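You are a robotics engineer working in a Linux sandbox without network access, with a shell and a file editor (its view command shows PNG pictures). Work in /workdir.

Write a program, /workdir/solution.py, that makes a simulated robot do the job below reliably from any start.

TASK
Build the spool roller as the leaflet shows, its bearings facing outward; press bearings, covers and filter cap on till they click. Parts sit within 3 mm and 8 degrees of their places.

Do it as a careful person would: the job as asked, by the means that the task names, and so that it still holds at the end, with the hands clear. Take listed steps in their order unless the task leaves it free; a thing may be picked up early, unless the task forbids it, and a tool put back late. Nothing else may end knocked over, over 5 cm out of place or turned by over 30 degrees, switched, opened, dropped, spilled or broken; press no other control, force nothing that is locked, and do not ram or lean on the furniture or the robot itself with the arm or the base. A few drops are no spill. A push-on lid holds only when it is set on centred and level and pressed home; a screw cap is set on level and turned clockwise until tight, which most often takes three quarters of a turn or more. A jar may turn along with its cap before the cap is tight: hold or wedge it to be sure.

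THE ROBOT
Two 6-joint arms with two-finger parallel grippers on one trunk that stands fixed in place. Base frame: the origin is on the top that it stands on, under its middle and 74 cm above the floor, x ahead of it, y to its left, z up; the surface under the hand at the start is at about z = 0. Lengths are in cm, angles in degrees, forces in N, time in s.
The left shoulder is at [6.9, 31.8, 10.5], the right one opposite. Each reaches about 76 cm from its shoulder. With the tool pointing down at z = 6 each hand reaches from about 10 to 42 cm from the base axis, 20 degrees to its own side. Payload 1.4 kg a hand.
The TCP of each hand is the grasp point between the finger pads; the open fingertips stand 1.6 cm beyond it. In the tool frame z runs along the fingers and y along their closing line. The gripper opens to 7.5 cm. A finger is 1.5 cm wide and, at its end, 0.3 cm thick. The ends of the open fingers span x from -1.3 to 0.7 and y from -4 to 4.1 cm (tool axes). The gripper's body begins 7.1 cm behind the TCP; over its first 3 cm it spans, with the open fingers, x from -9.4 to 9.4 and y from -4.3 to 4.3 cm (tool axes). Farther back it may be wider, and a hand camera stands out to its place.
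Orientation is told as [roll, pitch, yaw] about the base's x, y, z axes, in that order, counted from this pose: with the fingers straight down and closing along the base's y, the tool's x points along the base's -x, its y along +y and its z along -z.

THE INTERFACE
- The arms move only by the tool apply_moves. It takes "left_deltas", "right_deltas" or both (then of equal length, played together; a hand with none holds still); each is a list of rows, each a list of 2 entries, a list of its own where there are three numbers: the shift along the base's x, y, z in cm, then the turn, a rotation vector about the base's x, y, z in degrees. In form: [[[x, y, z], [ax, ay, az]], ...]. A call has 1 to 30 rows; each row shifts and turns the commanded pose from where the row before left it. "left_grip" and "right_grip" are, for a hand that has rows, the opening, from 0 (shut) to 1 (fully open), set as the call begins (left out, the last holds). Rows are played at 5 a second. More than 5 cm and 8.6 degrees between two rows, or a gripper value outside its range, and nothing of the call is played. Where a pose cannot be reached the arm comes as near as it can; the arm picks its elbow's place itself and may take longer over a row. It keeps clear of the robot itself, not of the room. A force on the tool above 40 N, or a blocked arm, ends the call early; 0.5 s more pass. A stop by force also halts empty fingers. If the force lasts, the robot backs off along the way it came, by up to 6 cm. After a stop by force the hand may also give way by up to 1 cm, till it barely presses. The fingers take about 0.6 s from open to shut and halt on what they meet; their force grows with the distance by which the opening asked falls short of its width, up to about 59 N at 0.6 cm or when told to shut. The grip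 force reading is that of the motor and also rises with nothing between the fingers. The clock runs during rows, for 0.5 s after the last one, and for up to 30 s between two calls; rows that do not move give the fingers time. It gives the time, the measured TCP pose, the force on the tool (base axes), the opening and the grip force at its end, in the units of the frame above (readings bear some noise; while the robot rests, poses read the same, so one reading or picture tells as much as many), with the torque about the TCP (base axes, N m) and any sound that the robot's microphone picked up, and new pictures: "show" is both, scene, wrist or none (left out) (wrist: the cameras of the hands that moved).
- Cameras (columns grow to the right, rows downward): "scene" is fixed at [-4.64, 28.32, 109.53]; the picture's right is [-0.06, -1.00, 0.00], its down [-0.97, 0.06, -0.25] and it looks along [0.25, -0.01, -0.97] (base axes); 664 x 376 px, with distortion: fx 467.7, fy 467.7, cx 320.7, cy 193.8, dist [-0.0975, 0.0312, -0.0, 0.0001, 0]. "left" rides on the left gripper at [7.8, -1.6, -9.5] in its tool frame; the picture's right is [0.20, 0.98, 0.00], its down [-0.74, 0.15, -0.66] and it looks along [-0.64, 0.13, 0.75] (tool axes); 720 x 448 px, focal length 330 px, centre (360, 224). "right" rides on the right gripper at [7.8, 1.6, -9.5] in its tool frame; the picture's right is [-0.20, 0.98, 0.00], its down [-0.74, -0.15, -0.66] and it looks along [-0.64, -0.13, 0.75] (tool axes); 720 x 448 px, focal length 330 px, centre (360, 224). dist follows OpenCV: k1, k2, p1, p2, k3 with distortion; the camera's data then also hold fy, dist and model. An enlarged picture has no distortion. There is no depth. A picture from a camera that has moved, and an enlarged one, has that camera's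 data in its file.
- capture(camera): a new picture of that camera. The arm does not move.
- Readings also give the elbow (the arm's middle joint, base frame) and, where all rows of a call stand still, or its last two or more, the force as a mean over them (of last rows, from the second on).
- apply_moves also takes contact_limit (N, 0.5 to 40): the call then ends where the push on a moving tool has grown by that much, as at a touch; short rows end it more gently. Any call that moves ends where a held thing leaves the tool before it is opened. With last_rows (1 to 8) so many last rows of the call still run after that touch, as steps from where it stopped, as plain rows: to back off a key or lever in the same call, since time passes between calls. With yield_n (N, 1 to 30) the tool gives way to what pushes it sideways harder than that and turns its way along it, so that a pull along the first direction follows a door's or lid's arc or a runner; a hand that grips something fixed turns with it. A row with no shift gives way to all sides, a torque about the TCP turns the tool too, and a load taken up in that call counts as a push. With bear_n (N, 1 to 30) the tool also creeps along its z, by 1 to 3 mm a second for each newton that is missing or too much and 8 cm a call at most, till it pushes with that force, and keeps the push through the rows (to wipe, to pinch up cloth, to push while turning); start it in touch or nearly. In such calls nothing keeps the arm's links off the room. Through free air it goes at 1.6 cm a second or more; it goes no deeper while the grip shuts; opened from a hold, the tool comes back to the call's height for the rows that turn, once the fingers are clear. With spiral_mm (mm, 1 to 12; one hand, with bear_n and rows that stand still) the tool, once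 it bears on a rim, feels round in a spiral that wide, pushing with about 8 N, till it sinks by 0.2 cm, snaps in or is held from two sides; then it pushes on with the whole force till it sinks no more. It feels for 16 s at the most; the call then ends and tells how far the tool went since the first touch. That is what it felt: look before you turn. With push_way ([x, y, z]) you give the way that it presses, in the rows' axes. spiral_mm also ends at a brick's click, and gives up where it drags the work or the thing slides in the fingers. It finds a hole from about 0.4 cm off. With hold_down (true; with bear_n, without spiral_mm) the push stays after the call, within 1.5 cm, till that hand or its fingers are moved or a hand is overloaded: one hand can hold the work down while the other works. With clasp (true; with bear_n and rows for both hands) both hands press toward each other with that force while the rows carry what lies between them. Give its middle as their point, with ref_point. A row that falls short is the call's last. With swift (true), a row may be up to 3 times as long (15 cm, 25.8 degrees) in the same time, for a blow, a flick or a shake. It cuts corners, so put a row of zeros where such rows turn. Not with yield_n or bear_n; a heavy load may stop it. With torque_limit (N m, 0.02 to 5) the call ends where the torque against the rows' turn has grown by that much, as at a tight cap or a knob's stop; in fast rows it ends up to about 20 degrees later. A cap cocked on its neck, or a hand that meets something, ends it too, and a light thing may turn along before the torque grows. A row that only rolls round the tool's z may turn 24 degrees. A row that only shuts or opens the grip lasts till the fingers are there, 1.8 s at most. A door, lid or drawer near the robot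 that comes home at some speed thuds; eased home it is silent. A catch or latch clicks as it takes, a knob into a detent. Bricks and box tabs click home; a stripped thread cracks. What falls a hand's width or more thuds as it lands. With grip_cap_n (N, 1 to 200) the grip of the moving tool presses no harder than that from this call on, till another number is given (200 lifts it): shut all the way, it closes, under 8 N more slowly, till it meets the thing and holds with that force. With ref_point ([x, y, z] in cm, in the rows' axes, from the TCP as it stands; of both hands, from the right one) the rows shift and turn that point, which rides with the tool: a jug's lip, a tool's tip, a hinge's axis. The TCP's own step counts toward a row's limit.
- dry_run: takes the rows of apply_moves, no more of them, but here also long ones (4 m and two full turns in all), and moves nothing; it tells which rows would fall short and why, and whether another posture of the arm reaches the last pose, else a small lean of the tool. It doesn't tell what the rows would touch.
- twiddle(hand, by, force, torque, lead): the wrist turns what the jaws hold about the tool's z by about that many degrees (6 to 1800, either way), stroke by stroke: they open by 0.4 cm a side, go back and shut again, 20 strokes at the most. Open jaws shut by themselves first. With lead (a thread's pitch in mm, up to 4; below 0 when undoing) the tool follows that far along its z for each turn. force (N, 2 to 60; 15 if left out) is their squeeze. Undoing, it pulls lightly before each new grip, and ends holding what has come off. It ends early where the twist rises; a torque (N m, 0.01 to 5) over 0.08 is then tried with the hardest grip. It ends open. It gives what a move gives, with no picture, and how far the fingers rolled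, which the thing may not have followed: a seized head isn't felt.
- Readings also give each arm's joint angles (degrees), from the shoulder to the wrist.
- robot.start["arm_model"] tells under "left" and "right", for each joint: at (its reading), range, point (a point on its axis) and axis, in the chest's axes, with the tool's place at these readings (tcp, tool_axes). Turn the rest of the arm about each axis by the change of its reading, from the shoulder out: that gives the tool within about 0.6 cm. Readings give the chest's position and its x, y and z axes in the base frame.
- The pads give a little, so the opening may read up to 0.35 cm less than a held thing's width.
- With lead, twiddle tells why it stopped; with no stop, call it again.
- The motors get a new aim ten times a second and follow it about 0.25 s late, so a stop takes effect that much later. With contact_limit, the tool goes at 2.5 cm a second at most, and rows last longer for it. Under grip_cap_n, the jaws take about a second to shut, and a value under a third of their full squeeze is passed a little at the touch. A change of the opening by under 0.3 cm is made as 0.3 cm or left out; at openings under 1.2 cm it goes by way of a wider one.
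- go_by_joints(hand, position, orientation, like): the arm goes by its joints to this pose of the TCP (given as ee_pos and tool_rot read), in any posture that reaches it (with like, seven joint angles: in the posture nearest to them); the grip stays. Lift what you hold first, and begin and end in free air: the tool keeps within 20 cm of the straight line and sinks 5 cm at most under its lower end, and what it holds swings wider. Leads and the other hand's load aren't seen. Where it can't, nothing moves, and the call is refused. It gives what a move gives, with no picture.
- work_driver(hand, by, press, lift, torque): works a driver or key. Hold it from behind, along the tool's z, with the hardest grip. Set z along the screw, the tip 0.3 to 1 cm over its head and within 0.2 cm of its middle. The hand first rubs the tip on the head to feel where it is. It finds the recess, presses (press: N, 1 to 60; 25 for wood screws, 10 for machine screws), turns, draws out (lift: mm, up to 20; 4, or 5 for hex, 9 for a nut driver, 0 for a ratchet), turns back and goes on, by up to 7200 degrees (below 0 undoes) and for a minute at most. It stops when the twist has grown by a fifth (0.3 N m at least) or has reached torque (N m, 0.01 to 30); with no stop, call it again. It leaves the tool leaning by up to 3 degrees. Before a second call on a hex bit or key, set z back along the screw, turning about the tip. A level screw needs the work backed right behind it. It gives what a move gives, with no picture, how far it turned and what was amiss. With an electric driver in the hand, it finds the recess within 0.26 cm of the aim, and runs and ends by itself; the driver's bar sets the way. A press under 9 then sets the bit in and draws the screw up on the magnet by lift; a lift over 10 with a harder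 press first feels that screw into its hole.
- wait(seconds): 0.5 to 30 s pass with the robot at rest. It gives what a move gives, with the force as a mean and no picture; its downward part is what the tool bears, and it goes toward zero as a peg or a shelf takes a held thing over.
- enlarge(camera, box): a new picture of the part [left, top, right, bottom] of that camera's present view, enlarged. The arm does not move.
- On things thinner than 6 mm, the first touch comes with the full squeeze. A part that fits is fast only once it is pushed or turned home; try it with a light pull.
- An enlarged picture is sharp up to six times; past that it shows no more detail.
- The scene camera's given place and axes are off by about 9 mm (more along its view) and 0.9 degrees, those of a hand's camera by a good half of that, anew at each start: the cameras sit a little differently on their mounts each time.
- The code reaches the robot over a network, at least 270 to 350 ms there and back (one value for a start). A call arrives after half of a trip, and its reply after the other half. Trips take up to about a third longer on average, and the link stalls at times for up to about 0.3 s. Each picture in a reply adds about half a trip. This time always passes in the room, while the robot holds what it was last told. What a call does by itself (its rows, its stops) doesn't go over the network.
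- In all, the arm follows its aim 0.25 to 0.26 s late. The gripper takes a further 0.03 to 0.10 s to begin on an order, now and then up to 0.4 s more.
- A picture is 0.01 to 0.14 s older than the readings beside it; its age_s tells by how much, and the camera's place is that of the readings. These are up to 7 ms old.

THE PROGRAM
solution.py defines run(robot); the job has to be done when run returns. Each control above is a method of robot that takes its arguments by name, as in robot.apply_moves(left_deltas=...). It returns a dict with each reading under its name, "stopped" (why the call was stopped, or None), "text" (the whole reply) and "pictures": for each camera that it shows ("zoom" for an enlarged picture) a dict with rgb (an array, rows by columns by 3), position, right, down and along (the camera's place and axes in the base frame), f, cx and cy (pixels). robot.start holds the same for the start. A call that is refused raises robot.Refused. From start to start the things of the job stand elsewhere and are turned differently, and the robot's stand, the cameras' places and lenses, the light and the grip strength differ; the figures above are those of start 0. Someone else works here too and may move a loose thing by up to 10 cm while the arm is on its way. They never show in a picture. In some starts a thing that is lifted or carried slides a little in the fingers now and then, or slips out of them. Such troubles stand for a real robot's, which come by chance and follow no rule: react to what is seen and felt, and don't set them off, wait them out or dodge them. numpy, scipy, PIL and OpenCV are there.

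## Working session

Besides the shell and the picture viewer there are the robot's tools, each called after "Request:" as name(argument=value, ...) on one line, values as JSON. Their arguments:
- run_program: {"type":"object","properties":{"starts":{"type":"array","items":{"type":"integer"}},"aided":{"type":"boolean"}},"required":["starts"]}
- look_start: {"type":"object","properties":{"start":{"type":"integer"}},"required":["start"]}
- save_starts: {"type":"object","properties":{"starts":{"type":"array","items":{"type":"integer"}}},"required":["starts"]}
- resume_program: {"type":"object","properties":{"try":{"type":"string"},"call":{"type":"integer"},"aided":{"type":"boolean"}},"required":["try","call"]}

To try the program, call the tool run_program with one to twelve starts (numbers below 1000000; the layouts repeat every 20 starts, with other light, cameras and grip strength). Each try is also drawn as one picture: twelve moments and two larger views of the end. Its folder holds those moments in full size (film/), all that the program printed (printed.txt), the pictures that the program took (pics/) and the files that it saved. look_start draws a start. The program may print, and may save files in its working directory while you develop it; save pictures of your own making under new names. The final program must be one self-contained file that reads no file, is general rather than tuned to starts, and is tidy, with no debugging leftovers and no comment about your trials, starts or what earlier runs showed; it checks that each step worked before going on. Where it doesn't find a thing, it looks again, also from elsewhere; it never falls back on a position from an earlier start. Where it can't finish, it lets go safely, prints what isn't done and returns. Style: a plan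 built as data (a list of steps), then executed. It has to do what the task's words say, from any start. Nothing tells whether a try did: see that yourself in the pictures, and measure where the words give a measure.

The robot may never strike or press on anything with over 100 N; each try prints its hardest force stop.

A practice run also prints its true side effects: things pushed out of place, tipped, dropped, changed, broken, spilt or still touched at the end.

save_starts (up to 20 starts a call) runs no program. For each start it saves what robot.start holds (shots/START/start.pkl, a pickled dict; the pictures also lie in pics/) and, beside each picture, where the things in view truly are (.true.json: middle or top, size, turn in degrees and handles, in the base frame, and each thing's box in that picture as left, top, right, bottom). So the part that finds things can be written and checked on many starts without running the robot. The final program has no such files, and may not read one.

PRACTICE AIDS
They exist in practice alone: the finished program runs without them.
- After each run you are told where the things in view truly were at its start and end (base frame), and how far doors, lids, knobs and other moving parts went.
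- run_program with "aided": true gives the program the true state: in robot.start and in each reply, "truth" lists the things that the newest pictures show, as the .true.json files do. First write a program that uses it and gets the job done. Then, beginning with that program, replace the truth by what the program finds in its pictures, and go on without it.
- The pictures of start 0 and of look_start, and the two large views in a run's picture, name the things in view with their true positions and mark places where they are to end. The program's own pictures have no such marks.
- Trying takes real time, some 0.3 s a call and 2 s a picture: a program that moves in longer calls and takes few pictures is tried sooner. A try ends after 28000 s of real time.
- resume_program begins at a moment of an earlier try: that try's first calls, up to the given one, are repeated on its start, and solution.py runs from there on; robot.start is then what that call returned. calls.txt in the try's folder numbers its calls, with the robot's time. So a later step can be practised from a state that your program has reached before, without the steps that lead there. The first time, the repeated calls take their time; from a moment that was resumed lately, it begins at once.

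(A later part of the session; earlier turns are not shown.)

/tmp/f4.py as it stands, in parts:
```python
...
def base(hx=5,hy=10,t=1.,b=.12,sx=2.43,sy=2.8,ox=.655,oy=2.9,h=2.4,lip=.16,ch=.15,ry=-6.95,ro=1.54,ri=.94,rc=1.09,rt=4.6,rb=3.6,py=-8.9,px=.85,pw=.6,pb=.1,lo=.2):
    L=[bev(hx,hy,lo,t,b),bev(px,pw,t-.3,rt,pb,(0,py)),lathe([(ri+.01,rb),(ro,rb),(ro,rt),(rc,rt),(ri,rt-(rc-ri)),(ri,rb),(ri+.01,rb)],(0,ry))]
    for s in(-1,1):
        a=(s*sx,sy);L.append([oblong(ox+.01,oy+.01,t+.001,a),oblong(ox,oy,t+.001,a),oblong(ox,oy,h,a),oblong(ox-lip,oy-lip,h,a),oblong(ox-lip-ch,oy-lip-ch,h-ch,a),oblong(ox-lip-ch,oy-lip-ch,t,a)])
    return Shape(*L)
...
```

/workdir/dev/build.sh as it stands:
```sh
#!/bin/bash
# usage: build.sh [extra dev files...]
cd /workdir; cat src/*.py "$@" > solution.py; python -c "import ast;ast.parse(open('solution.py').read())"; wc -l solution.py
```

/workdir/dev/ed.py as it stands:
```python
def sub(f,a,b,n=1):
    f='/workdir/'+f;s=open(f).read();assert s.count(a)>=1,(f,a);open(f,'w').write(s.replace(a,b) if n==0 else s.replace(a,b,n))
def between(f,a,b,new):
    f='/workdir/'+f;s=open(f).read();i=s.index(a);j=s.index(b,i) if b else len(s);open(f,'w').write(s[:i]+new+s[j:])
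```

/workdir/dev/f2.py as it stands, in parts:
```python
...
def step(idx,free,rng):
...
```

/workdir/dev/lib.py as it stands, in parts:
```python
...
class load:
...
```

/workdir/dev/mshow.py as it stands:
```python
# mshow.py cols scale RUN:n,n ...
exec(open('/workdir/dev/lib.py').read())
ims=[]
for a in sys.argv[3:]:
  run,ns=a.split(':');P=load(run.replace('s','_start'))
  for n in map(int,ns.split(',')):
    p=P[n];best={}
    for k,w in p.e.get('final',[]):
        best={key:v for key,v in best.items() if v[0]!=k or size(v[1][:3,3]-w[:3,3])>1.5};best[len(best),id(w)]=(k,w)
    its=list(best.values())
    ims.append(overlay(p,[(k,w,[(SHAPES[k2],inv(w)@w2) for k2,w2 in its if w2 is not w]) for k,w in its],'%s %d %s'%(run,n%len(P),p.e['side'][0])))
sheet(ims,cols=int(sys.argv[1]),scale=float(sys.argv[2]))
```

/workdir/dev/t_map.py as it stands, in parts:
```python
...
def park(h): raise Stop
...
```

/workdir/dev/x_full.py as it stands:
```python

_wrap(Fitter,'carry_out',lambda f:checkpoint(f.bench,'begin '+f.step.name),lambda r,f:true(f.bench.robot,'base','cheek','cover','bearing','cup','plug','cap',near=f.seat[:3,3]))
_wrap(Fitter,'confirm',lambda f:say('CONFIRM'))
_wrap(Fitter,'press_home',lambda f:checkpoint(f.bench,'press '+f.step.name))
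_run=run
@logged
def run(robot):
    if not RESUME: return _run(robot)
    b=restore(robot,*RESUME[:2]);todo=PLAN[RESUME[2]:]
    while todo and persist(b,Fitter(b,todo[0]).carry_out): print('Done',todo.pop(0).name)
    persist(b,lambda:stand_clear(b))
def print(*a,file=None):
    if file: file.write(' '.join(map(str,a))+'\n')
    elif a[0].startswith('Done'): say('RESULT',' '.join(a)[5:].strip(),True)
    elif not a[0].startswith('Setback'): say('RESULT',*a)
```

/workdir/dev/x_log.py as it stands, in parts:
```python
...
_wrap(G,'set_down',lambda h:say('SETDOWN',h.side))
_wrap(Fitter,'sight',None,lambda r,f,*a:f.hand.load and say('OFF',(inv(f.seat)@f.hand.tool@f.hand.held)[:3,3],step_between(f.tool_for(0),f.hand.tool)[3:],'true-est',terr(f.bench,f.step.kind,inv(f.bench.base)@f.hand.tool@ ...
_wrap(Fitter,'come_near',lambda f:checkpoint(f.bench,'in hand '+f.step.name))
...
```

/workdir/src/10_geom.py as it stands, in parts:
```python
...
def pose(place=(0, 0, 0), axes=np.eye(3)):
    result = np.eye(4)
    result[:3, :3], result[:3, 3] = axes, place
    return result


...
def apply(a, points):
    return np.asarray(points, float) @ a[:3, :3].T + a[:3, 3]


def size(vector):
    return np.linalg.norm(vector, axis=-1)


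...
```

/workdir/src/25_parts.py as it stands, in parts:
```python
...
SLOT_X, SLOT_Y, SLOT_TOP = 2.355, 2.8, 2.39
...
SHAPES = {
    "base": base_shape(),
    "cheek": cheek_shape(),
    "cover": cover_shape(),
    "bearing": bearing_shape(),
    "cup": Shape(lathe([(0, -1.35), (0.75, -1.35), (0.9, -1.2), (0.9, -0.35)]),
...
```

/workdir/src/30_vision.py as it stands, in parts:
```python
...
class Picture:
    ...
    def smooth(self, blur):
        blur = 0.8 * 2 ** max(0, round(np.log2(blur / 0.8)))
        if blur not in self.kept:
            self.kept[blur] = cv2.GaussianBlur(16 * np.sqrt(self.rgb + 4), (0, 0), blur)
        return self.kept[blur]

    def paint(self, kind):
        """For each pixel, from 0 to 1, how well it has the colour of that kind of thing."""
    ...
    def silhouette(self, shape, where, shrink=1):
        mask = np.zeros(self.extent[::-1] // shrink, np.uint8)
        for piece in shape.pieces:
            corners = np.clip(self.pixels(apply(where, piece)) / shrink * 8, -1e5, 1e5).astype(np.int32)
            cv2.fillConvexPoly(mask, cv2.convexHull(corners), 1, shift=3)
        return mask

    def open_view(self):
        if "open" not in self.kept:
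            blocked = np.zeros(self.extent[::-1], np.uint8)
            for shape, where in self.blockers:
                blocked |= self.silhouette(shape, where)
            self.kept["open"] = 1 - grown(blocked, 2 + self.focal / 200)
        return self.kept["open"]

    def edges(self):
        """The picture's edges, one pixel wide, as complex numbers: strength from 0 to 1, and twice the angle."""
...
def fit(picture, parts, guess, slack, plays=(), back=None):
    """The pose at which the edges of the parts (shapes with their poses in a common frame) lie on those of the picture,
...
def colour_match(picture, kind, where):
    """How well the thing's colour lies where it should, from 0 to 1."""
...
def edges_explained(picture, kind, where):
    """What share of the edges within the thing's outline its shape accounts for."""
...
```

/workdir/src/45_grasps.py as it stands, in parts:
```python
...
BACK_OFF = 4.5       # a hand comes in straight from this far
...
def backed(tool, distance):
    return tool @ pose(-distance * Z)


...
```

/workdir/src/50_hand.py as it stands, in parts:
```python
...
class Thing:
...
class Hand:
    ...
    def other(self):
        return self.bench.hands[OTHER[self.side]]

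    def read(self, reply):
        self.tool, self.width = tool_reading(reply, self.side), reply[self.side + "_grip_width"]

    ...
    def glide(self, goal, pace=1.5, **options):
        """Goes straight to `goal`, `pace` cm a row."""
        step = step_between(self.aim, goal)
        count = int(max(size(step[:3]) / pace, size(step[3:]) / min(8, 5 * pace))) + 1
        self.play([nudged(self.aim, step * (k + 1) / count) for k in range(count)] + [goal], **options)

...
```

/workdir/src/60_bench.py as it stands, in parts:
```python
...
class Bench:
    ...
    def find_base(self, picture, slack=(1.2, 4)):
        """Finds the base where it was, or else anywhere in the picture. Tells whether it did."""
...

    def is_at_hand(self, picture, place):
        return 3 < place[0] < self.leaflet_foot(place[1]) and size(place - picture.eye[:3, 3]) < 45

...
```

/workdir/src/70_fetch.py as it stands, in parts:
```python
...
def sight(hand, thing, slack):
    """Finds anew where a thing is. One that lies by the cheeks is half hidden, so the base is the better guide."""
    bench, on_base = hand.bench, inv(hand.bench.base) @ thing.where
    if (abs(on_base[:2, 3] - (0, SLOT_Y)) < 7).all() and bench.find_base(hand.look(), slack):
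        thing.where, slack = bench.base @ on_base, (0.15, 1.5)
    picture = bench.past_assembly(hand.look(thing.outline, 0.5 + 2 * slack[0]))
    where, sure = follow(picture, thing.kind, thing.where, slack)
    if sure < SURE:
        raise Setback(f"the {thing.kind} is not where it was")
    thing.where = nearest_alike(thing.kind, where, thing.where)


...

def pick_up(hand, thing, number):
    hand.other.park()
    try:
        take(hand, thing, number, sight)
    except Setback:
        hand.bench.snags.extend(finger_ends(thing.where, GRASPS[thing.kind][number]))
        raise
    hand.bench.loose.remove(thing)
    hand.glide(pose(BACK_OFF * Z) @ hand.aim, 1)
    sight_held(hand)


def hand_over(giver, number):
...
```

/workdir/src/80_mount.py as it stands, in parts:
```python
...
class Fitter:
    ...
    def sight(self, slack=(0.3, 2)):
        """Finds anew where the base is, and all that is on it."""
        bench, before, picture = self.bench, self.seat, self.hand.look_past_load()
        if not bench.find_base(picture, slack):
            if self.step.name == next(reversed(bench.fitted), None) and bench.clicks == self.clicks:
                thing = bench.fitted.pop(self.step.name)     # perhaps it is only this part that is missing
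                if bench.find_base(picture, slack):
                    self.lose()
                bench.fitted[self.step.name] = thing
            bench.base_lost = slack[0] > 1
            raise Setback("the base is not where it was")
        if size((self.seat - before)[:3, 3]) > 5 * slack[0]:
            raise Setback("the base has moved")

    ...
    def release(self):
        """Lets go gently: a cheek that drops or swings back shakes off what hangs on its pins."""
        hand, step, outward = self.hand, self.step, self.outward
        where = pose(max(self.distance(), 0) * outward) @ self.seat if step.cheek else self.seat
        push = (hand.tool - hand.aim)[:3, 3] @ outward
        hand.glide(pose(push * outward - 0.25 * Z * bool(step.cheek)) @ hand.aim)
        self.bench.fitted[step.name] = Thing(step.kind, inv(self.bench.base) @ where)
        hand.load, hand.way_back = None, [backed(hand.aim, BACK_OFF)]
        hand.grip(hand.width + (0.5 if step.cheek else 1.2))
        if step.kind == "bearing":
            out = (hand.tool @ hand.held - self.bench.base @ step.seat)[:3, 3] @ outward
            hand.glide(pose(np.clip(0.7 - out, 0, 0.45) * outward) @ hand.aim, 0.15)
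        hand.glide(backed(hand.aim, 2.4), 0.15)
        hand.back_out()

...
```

```bash
cd /workdir; (sed -n 953,1130p runs/035_start68/log.txt | grep -E "^( #|ROUTE|SETB|HELD|TRUE)|(identify|locate) cover" | head -32;echo; sed -n '718,$p' runs/035_start65/log.txt | grep -E "^(ROUTE|SETB|TRUE|===)|heard" | head -24) | sed 's/  */ /g; s/ moved.*//; s/ err.* F/ F/' | cut -c1-130; sed -n '/    def play(/,/    def look(/p' src/50_hand.py
```

```text
 #455 t836 l 13 (None,) {} [23.97 34.82 13.81] F [-0.7 -0.8 -0.1] w 4.65 0.0 
 #456 t841 r 21 (1.5,) {} [17.09 24.25 10.23] F [-0.6 -1.2 0. ] w 1.51 0.0 
 identify cover sure 0.54 at [20.25 28.23 3.67] tilt 94
 identify cover sure 0.40 at [50.16 20.59 1.59] tilt 161
 identify cover sure 0.42 at [20.24 28.19 3.67] tilt 94
 locate cover sure 0.46 at [20.24 28.19 3.68] tilt 94
ROUTE cover [('l', 44, 'narrow')] cpu 0
 #459 t852 r 21 (None,) {} [ 24.04 -26.68 14. ] F [1.7 1. 1.7] w 1.51 0.1 
 #460 t856 l 16 (1.85,) {} [19.27 27.51 9.78] F [ 1.5 -0.5 0.3] w 1.85 0.1 
 #463 t860 l 4 () {} [19.59 28.57 7.58] F [ 0.1 -0.9 0.5] w 1.85 0.1 
 #466 t863 l 2 () {} [19.41 28.89 7.04] F [ 0. -0.4 1.9] w 1.85 0.0 
 #469 t866 l 3 () {} [19.79 29.21 5.3 ] F [-0.9 -1. 0.4] w 1.85 0.0 
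 #470 t868 l 2 () {} [19.75 29.28 5.24] F [-0.2 -0.5 1.1] w 1.85 0.1 
 #473 t872 l 2 () {} [19.63 29.21 4.94] F [ 0.4 -0.8 1.2] w 1.85 0.0 
 #474 t873 l 2 () {} [19.71 29.23 5.1 ] F [ 0.3 -0.2 1.5] w 1.85 0.2 
 #477 t876 l 2 (0,) {'grip_cap_n': 40} [19.72 29.26 5.13] F [ 0.2 -0.2 0.7] w 1.23 36.2 
 #478 t878 l 6 () {} [19.61 29.18 9.23] F [ 0. -0.6 -1.7] w 1.23 36.1 
 locate cover sure 0.59 at [20.21 29.4 7.8 ] tilt 99
HELD left slip [-0.06 0.03 -0.13 0.59 0.11 0.05]
 #480 t880 l 3 (None,) {} [18.45 29.12 9.43] F [-0.1 -0.7 0.5] w 1.23 35.7 
SETBACK the base is not where it was
 #482 t887 l 18 (None,) {} [23.93 35.09 14.03] F [-0.4 0.6 -1.6] w 1.23 35.9 
 #483 t890 r 9 (1.5,) {} [ 18.13 -18.08 14.17] F [0.2 0.4 0.8] w 1.51 0.1 
 #485 t894 r 7 (1.5,) {} [18.78 -2.12 13.93] F [-1. -3.8 -2.5] w 1.51 0.0 
 locate cover sure 0.51 at [23.91 34.7 12.49] tilt 91
 locate cover sure 0.56 at [23.94 34.69 12.57] tilt 91
 locate cover sure 0.56 at [23.94 34.69 12.57] tilt 91
 locate cover sure 0.56 at [23.95 34.69 12.54] tilt 91
 locate cover sure 0.55 at [23.92 34.68 12.6 ] tilt 90
 locate cover sure 0.41 at [24.3 34.63 12.99] tilt 91
 locate cover sure 0.50 at [24.41 34.72 12.39] tilt 90
HELD left slip [-0.01 0.02 -0.1 1.06 0.11 -0.13]

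ROUTE cover [('l', 41, 'wing'), ('r', 6, 'rib'), ('l', 2, 'mount')] cpu 4
SETBACK the cover is not where it was
===== CHECKPOINT 359 begin near cover
ROUTE cover [('l', 5, 'rib'), ('r', 34, 'end'), ('l', 0, 'mount')] cpu 4
===== CHECKPOINT 420 in hand near cover
SETBACK the near cover does not go in
===== CHECKPOINT 553 begin near cover
ROUTE cover [('l', 0, 'mount'), ('r', 4, 'rib'), ('l', 0, 'mount')] cpu 4
===== CHECKPOINT 601 in hand near cover
SETBACK the near cover does not go in
===== CHECKPOINT 702 begin near cover
ROUTE cover [('l', 0, 'mount'), ('r', 4, 'rib'), ('l', 0, 'mount')] cpu 4
===== CHECKPOINT 752 in hand near cover
===== CHECKPOINT 768 is in near cover
===== CHECKPOINT 772 press near cover
 #778 t1349 l 2 (0,) {'grip_cap_n': 200} [25.32 23.6 5.39] F [-0.7 0.4 1.6] w 2.67 55.9 heard: snap
TRUE [('cheek', [32.3, 23.7, 3.5], 90, 89.0), ('cheek', [26.1, 23.7, 3.4], 93, -91.0), ('aring', [25.9, 19.2, 4.2], 93, -93.0), ('
===== CHECKPOINT 790 begin first far bearing
ROUTE bearing [('r', 33, 'lying'), ('l', 18, 'mount')] cpu 3
===== CHECKPOINT 827 in hand first far bearing
===== CHECKPOINT 840 is in first far bearing
===== CHECKPOINT 845 press first far bearing
 #854 t1480 l 2 (0,) {'grip_cap_n': 200} [31.81 18.9 5.9 ] F [ 0.8 -1. 4.9] w 1.32 55.9 heard: snap
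TRUE [('cheek', [32.4, 23.7, 3.4], 93, 89.0), ('cheek', [26.1, 23.7, 3.4], 93, -91.0), ('aring', [25.9, 19.2, 4.2], 93, -93.0), ('
    def play(self, aims, opening=None, **options):
        """Commands these poses, one a row. A stop that was not asked for is a setback."""
        if opening is not None:
            options[self.side + "_grip"] = float(np.clip(opening / FULL_OPENING, 0, 1))
        for first in range(0, len(aims), 30):
            some = aims[first:first + 30]
            rows = [step_between(a, b).reshape(2, 3).tolist() for a, b in zip([self.aim] + some, some)]
            reply = self.bench.listen(self.robot.apply_moves(**{self.side + "_deltas": rows}, **options))
            miss = step_between(tool_reading(reply, self.side), some[-1])
            fell_short = "out of reach" in reply["text"] and (size(miss[:3]) > 1.2 or size(miss[3:]) > 5)
            trouble = reply["stopped"] or fell_short and f"the {self.side} hand fell short"
            if "left the tool" in str(trouble):     # if it truly has, the fingers now shut
                still = np.zeros((8, 2, 3)).tolist()
                reply = self.bench.listen(self.robot.apply_moves(left_deltas=still, right_deltas=still))
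            self.read(reply)
            self.other.read(reply)
            self.aim = self.tool if trouble else some[-1]
            for hand in (self, self.other):
                if hand.load and hand.width < 0.15:
                    hand.lose_load()
            if trouble and not {"contact_limit", "grip_cap_n"} & set(options):
                raise Setback(trouble)

    def lose_load(self):
        thing, self.load = self.load, None
        thing.where = pose((self.tool @ self.held)[:3, 3] * [1, 1, 0] + Z)
        self.bench.loose.append(thing)
        raise Setback(f"the {thing.kind} slipped out of the {self.side} hand")

    def glide(self, goal, pace=1.5, **options):
        """Goes straight to `goal`, `pace` cm a row."""
        step = step_between(self.aim, goal)
        count = int(max(size(step[:3]) / pace, size(step[3:]) / min(8, 5 * pace))) + 1
        self.play([nudged(self.aim, step * (k + 1) / count) for k in range(count)] + [goal], **options)

    def settle(self, goal, tolerance=0.1):
        """Goes to `goal` and makes up for what the joints' friction leaves over, but does not force its way.
        The tolerance may differ along the tool's axes."""
        for attempt in range(4):
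            miss = step_between(self.tool, goal)
            if size(miss[:3] @ goal[:3, :3] / tolerance) < 1 and size(miss[3:]) < 10 * np.max(tolerance):
                break
            lead = step_between(self.tool, self.aim) * (attempt > 0 or size(miss[:3]) < 0.8)
            self.glide(nudged(goal, lead / max(1, size(lead[:3]) / 0.7)), 1)

    def grip(self, opening, force=200):
        self.play([self.aim] * 2, opening, grip_cap_n=force)

    def room(self, boxes, opening=None, alone=False):
        """A function that gives the least gap round this arm at given joint angles."""
        hand = self.balls(opening)
        other = arm_balls(self.other.side, joints_for(self.other.side, self.other.tool), self.other.balls())

        def gap(joints):
            balls = arm_balls(self.side, joints, hand)
            to_other = np.inf if alone else gap_between(balls, other) - 1
            return min(gap_to_boxes(balls[2:], boxes).min(), to_other, own_gap(balls))

        return gap

    def travel(self, goal, opening=None):
        """Goes to `goal` round all that is in the way."""
        start, end = joints_for(self.side, self.aim), joints_for(self.side, goal)
        room = self.room(self.bench.boxes(), max(self.width, opening or 0))
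        way = find_way(start, end, room, 2.5) if joint_room(end).min() > 0 else None
        if not way:
            raise Setback(f"the {self.side} hand finds no way")
        aims = [self.aim]
        for a, b in zip([start] + way, way):
            for joints in np.linspace(a, b, int(np.abs(b - a).max() * 2) + 2):
                aim = links_for(self.side, joints)[-1]
                step = step_between(aims[-1], aim)
                if size(step[:3]) > 3 or size(step[3:]) > 6.5:
                    aims.append(aim)
        self.play(aims[1:] + [goal] * 2, opening)
        drift = step_between(self.aim, self.tool)
        self.aim = nudged(self.aim, drift * max(0.5, 1 - 0.2 / max(size(drift[:3]), 0.2)))

    def back_out(self):
        while self.way_back:
            self.glide(self.way_back.pop(), 0.8)

    def park(self):
        """Gets out of the other hand's way."""
        berth = pointing_down((24, 31 * SIDE[self.side] + 4, 14), 0)
        if size(step_between(self.tool, berth)) > 6:
            self.travel(berth)

    def look(self, points=None, margin=0.8):
```

```bash
cd /workdir && sed -n '/CHECKPOINT 420 /,/CHECKPOINT 768 /p' runs/035_start65/log.txt | grep -E "^(OFF|SETB|HELD)" | sed 's/  */ /g; s/\b0\././g; s/\[ /[/g; s/true-est/e/; s/OFF //' | awk '{printf "%s; ", $0}' | cut -c1-3800; echo; grep -n "OFF" -B8 dev/x_log.py | head -30; for r in runs/035_* runs/028_*; do awk -v r=${r: -2} '/in hand/{n=0;name=$6 $7 $8} /l 15 \(\)/{n++} /is in/{if(n>1)printf "%s:%s=%d ", r,substr(name,1,9), n}' $r/log.txt; done
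```

```text
[.3 2.77 2.42] [-1.54 1.2 -1.33] e [-.02 -.18 .15]; HELD left slip [-.05 .01 .04 .26 -.58 .01]; [.1 .63 1.7 ] [-.2 .87 .2 ] e [. -.15 .05]; [.17 .77 1.68] [-1.43 3.53 .11] e [-.22 .02 -.13]; [.27 .54 1.74] [1.34 -.65 -.18] e [. .01 -. ]; [.17 .77 1.68] [-2.82 3.45 -.05] e [-.22 .02 -.15]; [.28 .59 1.73] [1.57 -.34 -.41] e [-.05 .02 -.02]; [.15 .61 1.73] [-.25 -.21 -1.29] e [-.05 -.07 -.02]; [.21 .77 1.72] [-1.82 1.39 -.37] e [.01 -.03 -.13]; [.22 .77 1.72] [-1.7 1.58 -.29] e [. -.02 -.14]; [.26 .56 1.72] [.95 .31 -.55] e [-.02 -.09 .01]; [.21 .8 1.71] [-3.39 2.23 -.41] e [-.03 -.05 -.11]; [.2 .81 1.67] [-3.84 3.96 -.27] e [-.26 -.07 -.24]; [.16 .58 1.73] [.48 -1.18 -.74] e [-.07 -.16 -.03]; [.13 .52 1.71] [.13 .55 -.46] e [-.05 -.13 .1 ]; [.22 .79 1.7 ] [-1.59 2.81 .08] e [-.07 .08 -.11]; [.19 .7 1.75] [-.3 .47 -.6 ] e [-.03 .01 -.06]; [.19 .68 1.73] [-.49 .66 -.91] e [.06 .01 -.01]; [.23 .8 1.67] [-1.7 3.4 -.2] e [-.22 .07 -.3 ]; [.16 .71 1.68] [.65 1.73 -.87] e [-.22 -.17 -.23]; [.13 .53 1.72] [-2.61 -1.97 -.78] e [-.05 -.13 .03]; [.23 .81 1.67] [-3.2 3.45 . ] e [-.14 -.04 -.33]; [.2 .72 1.74] [-3.26 1.5 -.67] e [-.02 -.08 -.11]; [.26 .82 1.71] [-1.01 2.21 .12] e [-.13 .01 -.15]; [.16 .57 1.71] [.8 .27 -.56] e [-.08 -.15 .09]; [.23 .77 1.73] [-.85 1.83 -.55] e [. -.04 -.14]; [.23 .77 1.73] [-.64 1.61 -.1 ] e [. -.03 -.13]; [.2 .66 1.66] [-.02 1.79 -.12] e [-.07 -.07 -.04]; SETBACK the near cover does not go in; HELD left slip [-.05 .01 .03 .96 -.58 .04]; HELD left slip [-.04 .01 .04 .63 -.58 -.11]; HELD right slip [-.04 -. -.04 -.57 -.72 -.11]; HELD right slip [-.1 -.05 .08 1.09 -.93 -.05]; HELD left slip [-.1 .01 -.08 .76 -1.81 .11]; [.04 3.06 1.7 ] [.16 -1.48 -.35] e [-.04 -.18 .16]; HELD left slip [-.1 .01 -.07 .5 -1.81 -.02]; [.01 .37 1.85] [.63 .16 -.05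] e [-.02 -.13 .23]; [-.08 .13 1.1 ] [-.33 .93 -.13] e [.03 -.11 -.01]; [-.02 .12 1.07] [-.6 .27 .09] e [-.03 -.08 .02]; [.01 .1 1.05] [-.37 .24 .02] e [.03 -.06 .03]; [.22 -.12 .63] [1.05 .57 -.3 ] e [.04 -.02 .1 ]; [.16 -.12 .68] [-.64 -1.94 .01] e [.09 -.11 .12]; [.1 -.08 .66] [-.69 -.22 .01] e [-.01 -.07 .16]; [.21 .01 .81] [.91 .4 .31] e [.05 -.03 .14]; [-.12 -.3 1.7 ] [-.9 1.22 -.48] e [.03 -.18 .15]; [-.28 -.15 .67] [-2.4 2.11 -.36] e [.05 -.06 .13]; [-.41 -.24 1.25] [-.6 .67 -.23] e [-.01 -.15 .14]; [-.02 .04 .83] [-.35 -.77 .31] e [.04 -.01 .12]; [.25 .24 .99] [-.18 .14 -.08] e [.11 -.04 .13]; [.28 -.04 .65] [.77 1.77 -.21] e [.03 -.05 .22]; [-.02 .28 1.12] [.34 1. .14] e [.02 -.11 .21]; [-.01 -.12 .92] [-.73 .29 -.38] e [.04 -.11 .12]; [-.58 -1.08 1.28] [.66 -.28 .18] e [.08 -.08 .14]; [-.31 -.51 1.32] [-.13 .75 -.15] e [.1 -.12 .21]; [-.3 -.33 1.34] [-.03 -.03 .82] e [.11 -.08 .23]; [.25 .55 .73] [-.03 1.04 .4 ] e [-.02 -. .13]; [.31 .3 .98] [.38 -.51 -.03] e [.07 -.07 .29]; [.3 .45 1.03] [.19 -.13 -.08] e [.01 -.08 .25]; [.19 .26 .65] [.34 1.23 -.26] e [.1 -.1 .21]; [.05 .63 .95] [.06 1.47 -.31] e [-.03 -.02 .09]; SETBACK the near cover does not go in; HELD left slip [-.11 .01 -.08 .84 -1.81 -.22]; HELD left slip [-.1 .01 -.08 .71 -1.81 -.3 ]; HELD right slip [-.01 . -.11 -.44 .17 .22]; HELD right slip [-.07 -.04 .04 1.21 .05 .06]; HELD left slip [-.14 . -.22 -.95 5.36 -.35]; [.19 3.56 1.46] [1.17 1.71 -1.01] e [-.22 -.11 .1 ]; HELD left slip [-.11 .02 -.21 -.23 5.36 -.37]; [.04 .09 1.66] [.03 -.52 .08] e [-.08 -.08 .12]; [-.05 -.01 .83] [.01 -1.21 . ] e [-.06 -.18 .15]; [.01 -.19 .56] [-.7 -.59 -.33] e [.09 -.03 .1 ]; [-.03 -.09 .2 ] [.9 -.73 -.32] e [.06 -.05 .15]; 

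93-            for h in b.hands.values(): h.back_out()
94-    raise Setback('gave up')
95-G=globals()
96-_wrap(G,'plan_route',lambda *a:CPU.append(time.process_time()),lambda r,kind,*a:say('ROUTE',kind,r and [(s[0],n,GRASPS[kind][n].name) for s,n in r],'cpu %.0f'%(time.process_time()-CPU.pop())))
97-CPU=[]
98-_wrap(G,'take',lambda h,t,n,s:say('TAKE',h.side,t.kind,GRASPS[t.kind][n].name,t.place))
99-_wrap(G,'sight_held',None,lambda r,h:say('HELD',h.side,'slip',step_between(inv(GRASPS[h.load.kind][h.grasp].tool),h.held)))
100-_wrap(G,'set_down',lambda h:say('SETDOWN',h.side))
101:_wrap(Fitter,'sight',None,lambda r,f,*a:f.hand.load and say('OFF',(inv(f.seat)@f.hand.tool@f.hand.held)[:3,3],step_between(f.tool_for(0),f.hand.tool)[3:],'true-est',terr(f.bench,f.step.kind,inv(f.bench.base)@f.hand.tool@f.hand.held)))
61:firstnear=6 61:secondnea=3 62:filtercap=2 63:secondnea=2 63:nearcover=2 64:firstnear=3 64:nearcover=2 64:farcover=2 66:nearcheek=2 66:secondfar=2 67:firstnear=4 67:nearcover=2 68:secondnea=3 68:nearcover=6 69:firstnear=3 47:firstnear=3 47:nearcover=2 48:farcheek=2 48:secondfar=2 51:nearcheek=2 52:firstnear=3 59:secondnea=4 59:nearcover=2 59:farcover=5 
```

```bash
cd /workdir && cat > /tmp/e.py <<'EOF'
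exec(open('/workdir/dev/ed.py').read())
f='src/80_mount.py'
between(f,'        if not bench.find_base(picture, slack):','            bench.base_lost = slack','''        found = bench.find_base(picture, slack)
        if not found and bench.fitted:     # the part last put on may hang askew, or be gone
            name, thing = bench.fitted.popitem()
            found = bench.find_base(picture, slack)
            bench.fitted[name] = thing
        if not found:
''')
sub(f,'''        self.bench.fitted[step.name] = Thing(step.kind, inv(self.bench.base) @ where)
        hand.load, hand.way_back = None, [backed(hand.aim, BACK_OFF)]
''','''        if step.kind == "cover":     # in a light grip it gives way till the cheek stands firmly
            hand.glide(pose(-0.5 * Z) @ hand.aim, 0.08, opening=0, grip_cap_n=3)
        self.bench.fitted[step.name] = Thing(step.kind, inv(self.bench.base) @ where)
        hand.load, hand.way_back = None, [pose(BACK_OFF * up) @ hand.aim]
''')
sub(f,'''        hand, step, outward = self.hand, self.step, self.outward
        where =''','''        hand, step, outward = self.hand, self.step, self.outward
        up = self.bench.base[:3, 2] if step.kind == "cover" else -hand.aim[:3, 2]
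        where =''')
sub(f,'hand.glide(backed(hand.aim, 2.4), 0.15)','hand.glide(pose(2.4 * up) @ hand.aim, 0.15)')
f='src/60_bench.py'
sub(f,'''    def is_at_hand(''','''    def is_by_cheeks(self, place):
        return (abs(apply(inv(self.base), place)[:2] - (0, SLOT_Y)) < 7).all()

    def is_at_hand(''')
f='src/70_fetch.py'
sub(f,'(abs(on_base[:2, 3] - (0, SLOT_Y)) < 7).all()','bench.is_by_cheeks(thing.place)')
sub(f,'''def pick_up(hand, thing, number):
    hand.other.park()
''','''def pick_up(hand, thing, number):
    bench = hand.bench
    hand.other.park()
''')
sub(f,'hand.bench.snags.extend','bench.snags.extend')
sub(f,'''    hand.bench.loose.remove(thing)
''','''    bench.loose.remove(thing)
    aside = apply(inv(bench.base), thing.place)[0]
    if bench.is_by_cheeks(thing.place) and abs(aside) > SLOT_X:     # it may be caught on a pin
        hand.glide(pose(1.5 * np.sign(aside) * bench.base[:3, 0] + 0.3 * Z) @ hand.aim, 0.2)
''')
EOF
python3 /tmp/e.py; cat dev/x_fall.py; f(){ grep -B$3 "SETBACK.*$2" runs/035_start$1/log.txt | head -$4 | sed 's/  */ /g; s/\b0\././g; s/ () {}//' | cut -c1-140; echo; }; f 60 "get to the cheek" 14 15;  f 68 "get to the cheek" 14 15; f 64 "cap is not" 7 27; f 61 "get to the plug" 9 22
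```

```text
CAP[0]=1700;FELL=set();_feel=Fitter.feel_in
def feel(f):
    if f.step.name in FELL or not (f.step.kind=='cover' or f.step.name=='second far bearing'): return _feel(f)
    FELL.add(f.step.name);f.line_up(-.35*Z)
    f.hand.glide(pose((f.fit.touch-.2-f.distance())*f.outward)@f.hand.aim,.2);f.sight();say('DROPPED forced fall',round(f.distance(),2))
    f.distance=lambda:.2 if f.step.kind=='cover' else .5
_rel=Fitter.release
def rel(f):
    try: _rel(f)
    finally: f.__dict__.pop('distance',None)
Fitter.feel_in=feel;Fitter.release=rel
 pic 12 left f 429
 follow cheek sure .58 at [20.03 44.55 1.15] tilt 8 moved [-.05 .07 -.05 -.66 -1.32 -.68]
 #32 t74 l 2 [20.65 43.55 2.85] err [ .77 -.04 .85] F [ 3.7 -1.3 8.3] w 6.1 .0 
 #33 t75 l 2 [20.67 43.57 2.82] err [ .8 -.03 .81] F [ 3.8 -.5 8.3] w 6.1 .1 
 #34 t76 l 2 [20.65 43.56 2.83] err [ .81 -.04 .79] F [2.8 .4 6.8] w 6.09 .0 
 #35 t78 l 2 [20.65 43.57 2.82] err [ .82 -.03 .78] F [4.8 .7 9. ] w 6.09 .0 
 pic 13 left f 426
 follow cheek sure .59 at [20.01 44.59 1.13] tilt 8 moved [-.02 .04 -.02 .36 -.07 .1 ]
 #37 t80 l 2 [20.64 43.57 2.82] err [ .83 -.06 .79] F [ 3.4 -.2 8.9] w 6.09 .0 
 #38 t81 l 2 [20.64 43.58 2.82] err [ .83 -.07 .79] F [ 4.6 -.2 9.8] w 6.1 .0 
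 #39 t82 l 2 [20.63 43.58 2.82] err [ .82 -.07 .79] F [4.3 .6 9.6] w 6.1 .1 
 #40 t84 l 2 [20.62 43.57 2.82] err [ .8 -.08 .8 ] F [ 4.5 -.4 8.8] w 6.1 .1 
 pic 14 left f 427
 follow cheek sure .60 at [19.99 44.59 1.13] tilt 8 moved [-.02 -. -.01 -.06 .07 .02]
SETBACK the left hand does not get to the cheek

 #159 t293 l 2 [11.73 4.26 11.31] err [ 1.07 1.43 -1.24] F [-.9 4.1 1.1] w 2.38 .1 
 #160 t295 l 2 [11.66 4.22 11.33] err [ .97 1.36 -1.3 ] F [.4 4.5 .8] w 2.38 .1 
 #161 t296 l 2 [11.62 4.2 11.35] err [ .91 1.33 -1.31] F [ .1 3.9 -.7] w 2.38 .1 
 pic 71 left f 406
 pic 72 right f 807
 fit che+han match .91 at [12.13 .69 10.74] moved [-.4 -.1 -.37 -.53 1.55 -1.29]
 fit che+han match .90 at [12.12 .69 10.74] moved [-.02 .28 .03 -.45 1.49 -1.41]
 fit che+han match .91 at [12.14 .65 10.75] moved [-.53 1.2 .26 -.49 1.46 -1.34]
 #164 t299 l 2 [10.82 3.46 11.73] err [ .1 .19 -.15] F [-.5 -.5 .8] w 2.38 .0 
 pic 73 left f 386
 pic 74 right f 879
 fit che+han match .93 at [12.66 1.61 11.47] moved [ .53 .92 .72 2.55 -1.34 .42]
 fit che+han match .94 at [12.68 1.58 11.46] moved [ .53 1.66 -.13 2.59 -1.33 .48]
 fit che+han match .94 at [12.66 1.62 11.47] moved [ 1.17 .08 .63 2.57 -1.33 .4 ]
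SETBACK the left hand does not get to the cheek

 identify cap sure .75 at [41.57 53.79 1.94] tilt 19
 locate cap sure .75 at [41.57 53.79 1.94] tilt 19 moved [-.14 -.04 .2 -1.52 -.14 -3.12]
ROUTE cap [('l', 105, 'side'), ('r', 122, 'side'), ('l', 2, 'mount')] cpu 6
TAKE left cap side [41.57 53.79 1.94]
 #774 t1427 l 12 (4.5,) {} [40.28 50.07 5.31] err [ .03 .13 -.1 ] F [1.2 .5 .6] w 4.46 .0 
 pic 310 left f 900
 follow cap sure .00 at [41.42 53.18 2.04] tilt 20 moved [-.15 -.62 .1 -.05 .54 .75]
SETBACK the cap is not where it was
--
 #782 t1446 l 2 [39.57 52.61 4.46] err [-.07 -.19 -.27] F [ . -.6 -.3] w 4.46 .1 
 pic 314 left f 1284
 follow cap sure .34 at [41.06 53.64 2.14] tilt 21 moved [-.14 -.04 -.04 -.73 .78 .35]
 #784 t1449 l 4 [40.4 53.2 2.6] err [-.12 -.1 -.12] F [-.6 -.2 .5] w 4.46 .1 
 #785 t1450 l 2 [40.48 53.26 2.67] err [-.17 -.14 -.17] F [ . -.6 -.5] w 4.46 .1 
 pic 315 left f 1367
 follow cap sure .26 at [41.38 53.68 2.12] tilt 18 moved [ .31 .04 -.02 2.07 -2.63 -.89]
SETBACK the cap is not where it was
--
 #799 t1478 l 2 [41. 53.52 2.61] err [-.07 -.03 -.1 ] F [-.3 .1 .8] w 4.46 .1 
 #800 t1479 l 2 [40.97 53.45 2.63] err [-.01 .01 -.14] F [ .8 1.6 -.5] w 4.46 .0 
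 pic 321 left f 1354
 follow cap sure .32 at [41.81 53.92 2.15] tilt 14 moved [ .3 .2 . 2.42 -2.04 -.58]
 #802 t1482 l 2 [41.2 53.54 2.6 ] err [ . -.04 -.17] F [.5 .9 .4] w 4.46 .1 
 pic 322 left f 1364
 follow cap sure .25 at [41.92 53.94 2.22] tilt 9 moved [ .11 .02 .07 .07 -5.17 .06]
SETBACK the cap is not where it was
--

 #1186 t2079 r 2 [ 26. -10.39 4.05] err [ .28 -.11 1.55] F [ .1 -3.8 13.3] w 3.4 .7 
 pic 562 right f 1295
 follow plug sure .58 at [ 25.9 -10.1 2.3] tilt 88 moved [-.03 .05 .05 -.92 .76 -.84]
 #1188 t2081 r 2 [ 25.99 -10.43 4.15] err [ .2 -.14 .92] F [ 1.1 -2.2 9.5] w 3.4 .8 
 #1189 t2082 r 2 [ 25.97 -10.42 4.11] err [ .32 -.24 1.56] F [ 2.1 -4.2 14.4] w 3.44 .1 
 #1190 t2084 r 2 [ 25.97 -10.42 4.11] err [ .32 -.24 1.56] F [ 1.3 -2.6 14.7] w 3.4 1.1 
 #1191 t2085 r 2 [ 25.97 -10.42 4.1 ] err [ .32 -.24 1.55] F [ .1 -4.4 14.2] w 3.4 .4 
 pic 563 right f 1290
 follow plug sure .58 at [ 25.87 -10.1 2.34] tilt 88 moved [-.03 . .04 4.28 -2.95 .24]
SETBACK the right hand does not get to the plug
--
 #1210 t2117 r 2 [ 25.07 -10.04 4.77] err [ .01 -.16 1.98] F [-4.2 -1.9 19.6] w 3.44 .0 
 pic 569 right f 1330
 follow plug sure .68 at [25.24 -9.75 2.58] tilt 92 moved [ .02 -.01 .01 -6.02 4.04 .24]
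 #1212 t2119 r 2 [ 25.08 -10.05 4.85] err [ . -.09 1.36] F [-2.8 . 12.6] w 3.4 .9 
 #1213 t2120 r 2 [ 25.05 -10.06 4.84] err [-.02 -.15 2.05] F [-5.3 -1.6 19.9] w 3.44 .6 
 #1214 t2121 r 2 [ 25.05 -10.06 4.84] err [-.03 -.15 2.05] F [-5.4 -1.2 19.7] w 3.44 .8 
 #1215 t2122 r 2 [ 25.05 -10.06 4.82] err [-.04 -.16 2.03] F [-6.1 -2.6 19.5] w 3.44 .4 
 pic 570 right f 1330
 follow plug sure .72 at [25.24 -9.75 2.6 ] tilt 92 moved [-. .01 .03 -5.4 3.74 .22]
SETBACK the right hand does not get to the plug
--
```

```bash
cd /workdir && python3 dev/mshow.py 3 0.6 035s64:310,314,315 035s68:69,71,72; sed -n '/^def locate(/,/^def patches/p' src/30_vision.py
```

```text
def locate(picture, kind, guess, slack, pivot=None):
    """The pose of a thing near a guess, and how sure that is, from 0 to 1. The slack holds for the pivot's axes."""
    pivot = guess if pivot is None else pivot
    moved, match, _ = fit(picture, [(SHAPES[kind], inv(pivot) @ guess)], pivot, slack)
    where = moved @ inv(pivot) @ guess
    return where, match * colour_match(picture, kind, where) * edges_explained(picture, kind, where)


def other_guesses(picture, parts, guess, reach, count):
    """The guess, shifted by up to `reach` to where the parts' edges have most edges of the picture along them."""
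    ray, found = guess[:3, 3] - picture.eye[:3, 3], []
    spectrum = np.fft.fft2(picture.edges() * picture.open_view())
    for deeper in (0, -0.6 * reach, 0.6 * reach):
        where, drawn = pose(deeper * unit(ray)) @ guess, np.zeros(spectrum.shape, complex)
        scale = picture.focal / max(apply(inv(picture.eye), where[:3, 3])[2], 5)
        for part in parts:
            _, pixels, normals, _ = picture.marks(part[0], where @ part[1], riders_of(part, parts))
            drawn[tuple(np.rint(pixels).astype(int).T[::-1])] = (normals @ [1, 1j]) ** 2
        overlap = np.fft.fftshift(np.fft.ifft2(spectrum * np.fft.fft2(drawn).conj()).real) / (abs(drawn).sum() + 20)
        overlap = cv2.GaussianBlur(overlap, (0, 0), 0.08 * scale + 1)
        for peak in np.argwhere(overlap == cv2.dilate(overlap, np.ones((int(1.4 * scale) + 3,) * 2)))[:2000]:
            shift = picture.eye[:3, :2] @ (peak[::-1] - picture.extent / 2) / scale
            if size(shift) < reach:
                found.append((overlap[tuple(peak)] * (0.08 * scale + 1), pose(shift) @ where))
    return [where for _, where in sorted(found, key=lambda option: -option[0])[:count]]


def follow(picture, kind, guess, slack):
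    """Like `locate`, but it also tries from farther off."""
    results = [locate(picture, kind, guess, slack)]
    if results[0][1] < 0.55:
        results += [locate(picture, kind, other, slack)
                    for other in other_guesses(picture, [(SHAPES[kind], pose())], guess, 3 * slack[0], 4)]
    return max(results, key=lambda result: result[1])


def middle_of(mask):
    moments = cv2.moments(mask, True)
    return np.array([moments["m10"], moments["m01"]]) / max(moments["m00"], 1)


def patches(picture, kind):
```

View /tmp/a.png

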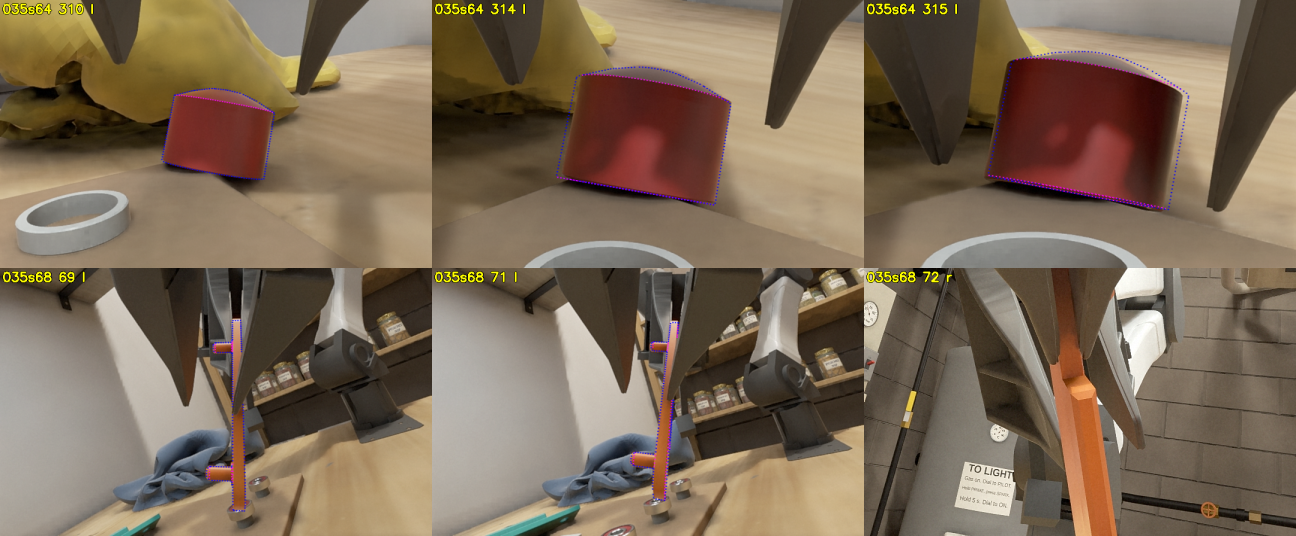

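```bash
cd /workdir && sed -n '/    def paint(/,/    def [a-z_]*(self/p' src/30_vision.py | head -40; sed -n '/^PAINTS/,/^}/p' src/30_vision.py; cat > /tmp/t.py <<'EOF'
exec(open('/workdir/dev/lib.py').read())
P=load('035_start64')
for n in (310,314,315):
    p=P[n];c=p.smooth(1.5)[200:250:20,320:400:30].reshape(-1,3)
    print(n,c.round().astype(int).tolist()[:6],p.paint('cap')[200:250:20,320:400:30].ravel().round(1)[:6])
EOF
dev/build.sh dev/x_log.py dev/x_full.py; python3 /tmp/t.py
```

```text
    def paint(self, kind):
        """For each pixel, from 0 to 1, how well it has the colour of that kind of thing."""
        if kind not in self.kept:
            rgb = cv2.GaussianBlur(self.rgb, (0, 0), 1.0)
            red, warm = chroma(rgb)
            wood_red, wood_warm = self.tint
            wood = (np.abs(red - wood_red) < 0.08) & (np.abs(warm - wood_warm) < 0.12)
            light = rgb[..., 0] / (np.median(rgb[..., 0][wood]) if wood.mean() > 0.05 else 170.0)
            pale = ramp((red + warm) / (wood_red + wood_warm), 0.9, 0.1) * ramp(red, -0.25, -0.15)
            grey = ramp(pale, 0.2, 0.55)
            crimson = ramp(red - 1.3 * warm, 0.15, 0.35) * ramp(red - wood_red, 0.08, 0.2)
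            self.kept[kind] = {
                "cheek": ramp(red - wood_red, 0.11, 0.23) * (1 - crimson) * ramp(light + ramp(red, 0.5, 1), 0.4, 0.65),
                "cover": ramp(red, -0.15, -0.35) * ramp(warm, -0.2, -0.1),
                "plug": ramp(warm - wood_warm - 2 * (red - wood_red), 0.2, 0.38) * ramp(warm - wood_warm, 0.05, 0.2),
                "cap": crimson,
                "bearing": crimson,
                "cup": pale * ramp(light, 0.4, 0.6),
                "denim": ramp(warm - wood_warm, -0.29, -0.35) * ramp(red, -0.35, -0.25),
                "paper": grey * ramp(light, 0.75, 0.9),
                "wood": wood,
                "steel": grey,
                "gleam": grey * ramp(rgb[..., 1] / (cv2.medianBlur(rgb[..., 1].astype(np.uint8), 31) + 6.0), 1.1, 1.4),
                "base": np.maximum(grey * ramp(light, 0.95, 0.75), ramp(light, 0.3, 0.2)),
            }[kind].astype(np.float32)
        return self.kept[kind]

    def silhouette(self, shape, where, shrink=1):
2171 solution.py
310 [[153, 97, 88], [158, 94, 85], [159, 91, 83], [154, 98, 89], [157, 93, 84], [160, 91, 83]] [1. 1. 1. 1. 1. 1.]
314 [[134, 83, 74], [182, 112, 109], [187, 109, 104], [135, 79, 68], [170, 101, 97], [177, 102, 97]] [1. 1. 1. 1. 1. 1.]
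315 [[189, 119, 115], [162, 99, 95], [141, 77, 70], [187, 120, 117], [149, 83, 77], [150, 81, 76]] [1. 1. 1. 1. 1. 1.]
```

```bash
cd /workdir && cat > /tmp/t.py <<'EOF'
exec(open('/workdir/dev/lib.py').read())
P=load('035_start64');o=[]
for n in (310,314,315):
    p=P[n];d=P.L[n]
    k=[k for k in d if 'fit' in k or 'draw' in k or 'mark' in k];
    w=d[k[0]][-1];w=[x for x in w if isinstance(x,np.ndarray) and x.shape==(4,4)][0]
    print(n,np.round(p.tint,2),fit(p,[(SHAPES['cap'],pose())],w,(.1,2)).match,colour_match(p,'cap',w),edges_explained(p,'cap',w))
    o.append(np.dstack([p.paint('cap')*255,p.open_view()*80,abs(p.edges())*255])[::2,::2])
cv2.imwrite('/tmp/a.png',np.hstack(o)[::-1,::-1,::-1])
EOF
python3 /tmp/t.py
```

```text
Traceback (most recent call last):
  File "/tmp/t.py", line 6, in <module>
    w=d[k[0]][-1];w=[x for x in w if isinstance(x,np.ndarray) and x.shape==(4,4)][0]
      ~~~~~~~^^^^
IndexError: list index out of range
```

View /tmp/a.png

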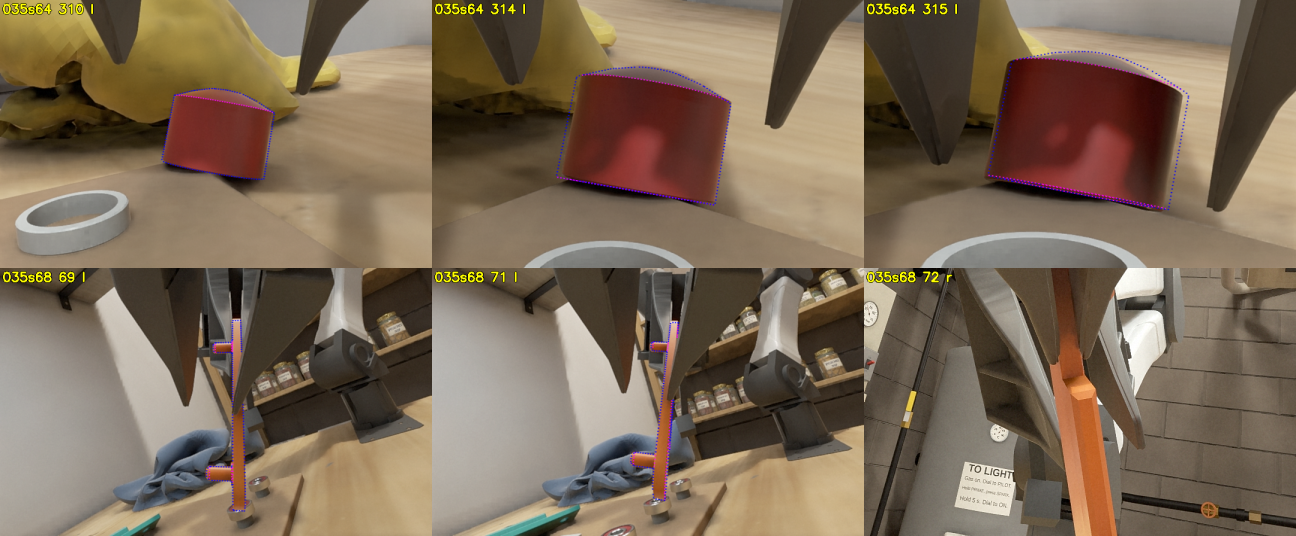

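```bash
cd /workdir && cat > /tmp/t.py <<'EOF'
exec(open('/workdir/dev/lib.py').read())
P=load('035_start64');o=[]
def mats(x):
    if isinstance(x,np.ndarray): return [x] if x.shape==(4,4) else []
    return [m for y in x for m in mats(y)] if isinstance(x,(list,tuple)) else []
print({k:len(mats(v)) for k,v in P.L[310].items()})
for n in (310,314,315,322):
    p=P[n];d=P.L[n]
    w=[m for v in d.values() for m in mats(v) if size(m[:3,3]-(41.4,53.6,2.1))<.9 and m[2,2]>.5][-1]
    print(n,np.round(p.tint,2),fit(p,[(SHAPES['cap'],pose())],w,(.1,2)).match,colour_match(p,'cap',w),edges_explained(p,'cap',w),(p.silhouette(SHAPES['cap'],w)*p.open_view()).sum()/p.silhouette(SHAPES['cap'],w).sum())
EOF
python3 /tmp/t.py; grep -n "tint" src/*.py
```

```text
{'png': 0, 'f': 0, 'cx': 0, 'cy': 0, 'eye': 1, 'tint': 0, 'side': 0, 'tool': 1, 'width': 0, 'other': 1, 'owidth': 0, 'fits': 0, 'truth': 0, 'held': 0, 'final': 1}
310 [0.16 0.27] 0.6769481097793834 0.9053200296283387 0.8781806 1.0
314 [0.16 0.27] 0.5145596136933863 0.8324371902565967 0.734657 1.0
315 [0.16 0.27] 0.5939054248945198 0.8447986209516019 0.5812391 1.0
322 [0.16 0.27] 0.5757128381451156 0.9294949466151587 0.46660715 1.0
src/30_vision.py:21:def wood_tint(rgb):
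src/30_vision.py:31:    def __init__(self, shot, eye, tint, blockers=()):
src/30_vision.py:34:        self.eye, self.tint, self.blockers = eye, tint, list(blockers)
src/30_vision.py:59:            wood_red, wood_warm = self.tint
src/50_hand.py:44:        self.lens = Picture(shot, inv(self.tool) @ pose(shot["position"], axes), wood_tint(shot["rgb"]))
src/50_hand.py:157:        return Picture(shot, self.tool @ self.lens.eye, self.lens.tint, [(hand_shape(round(self.width, 1)), self.tool)])
```

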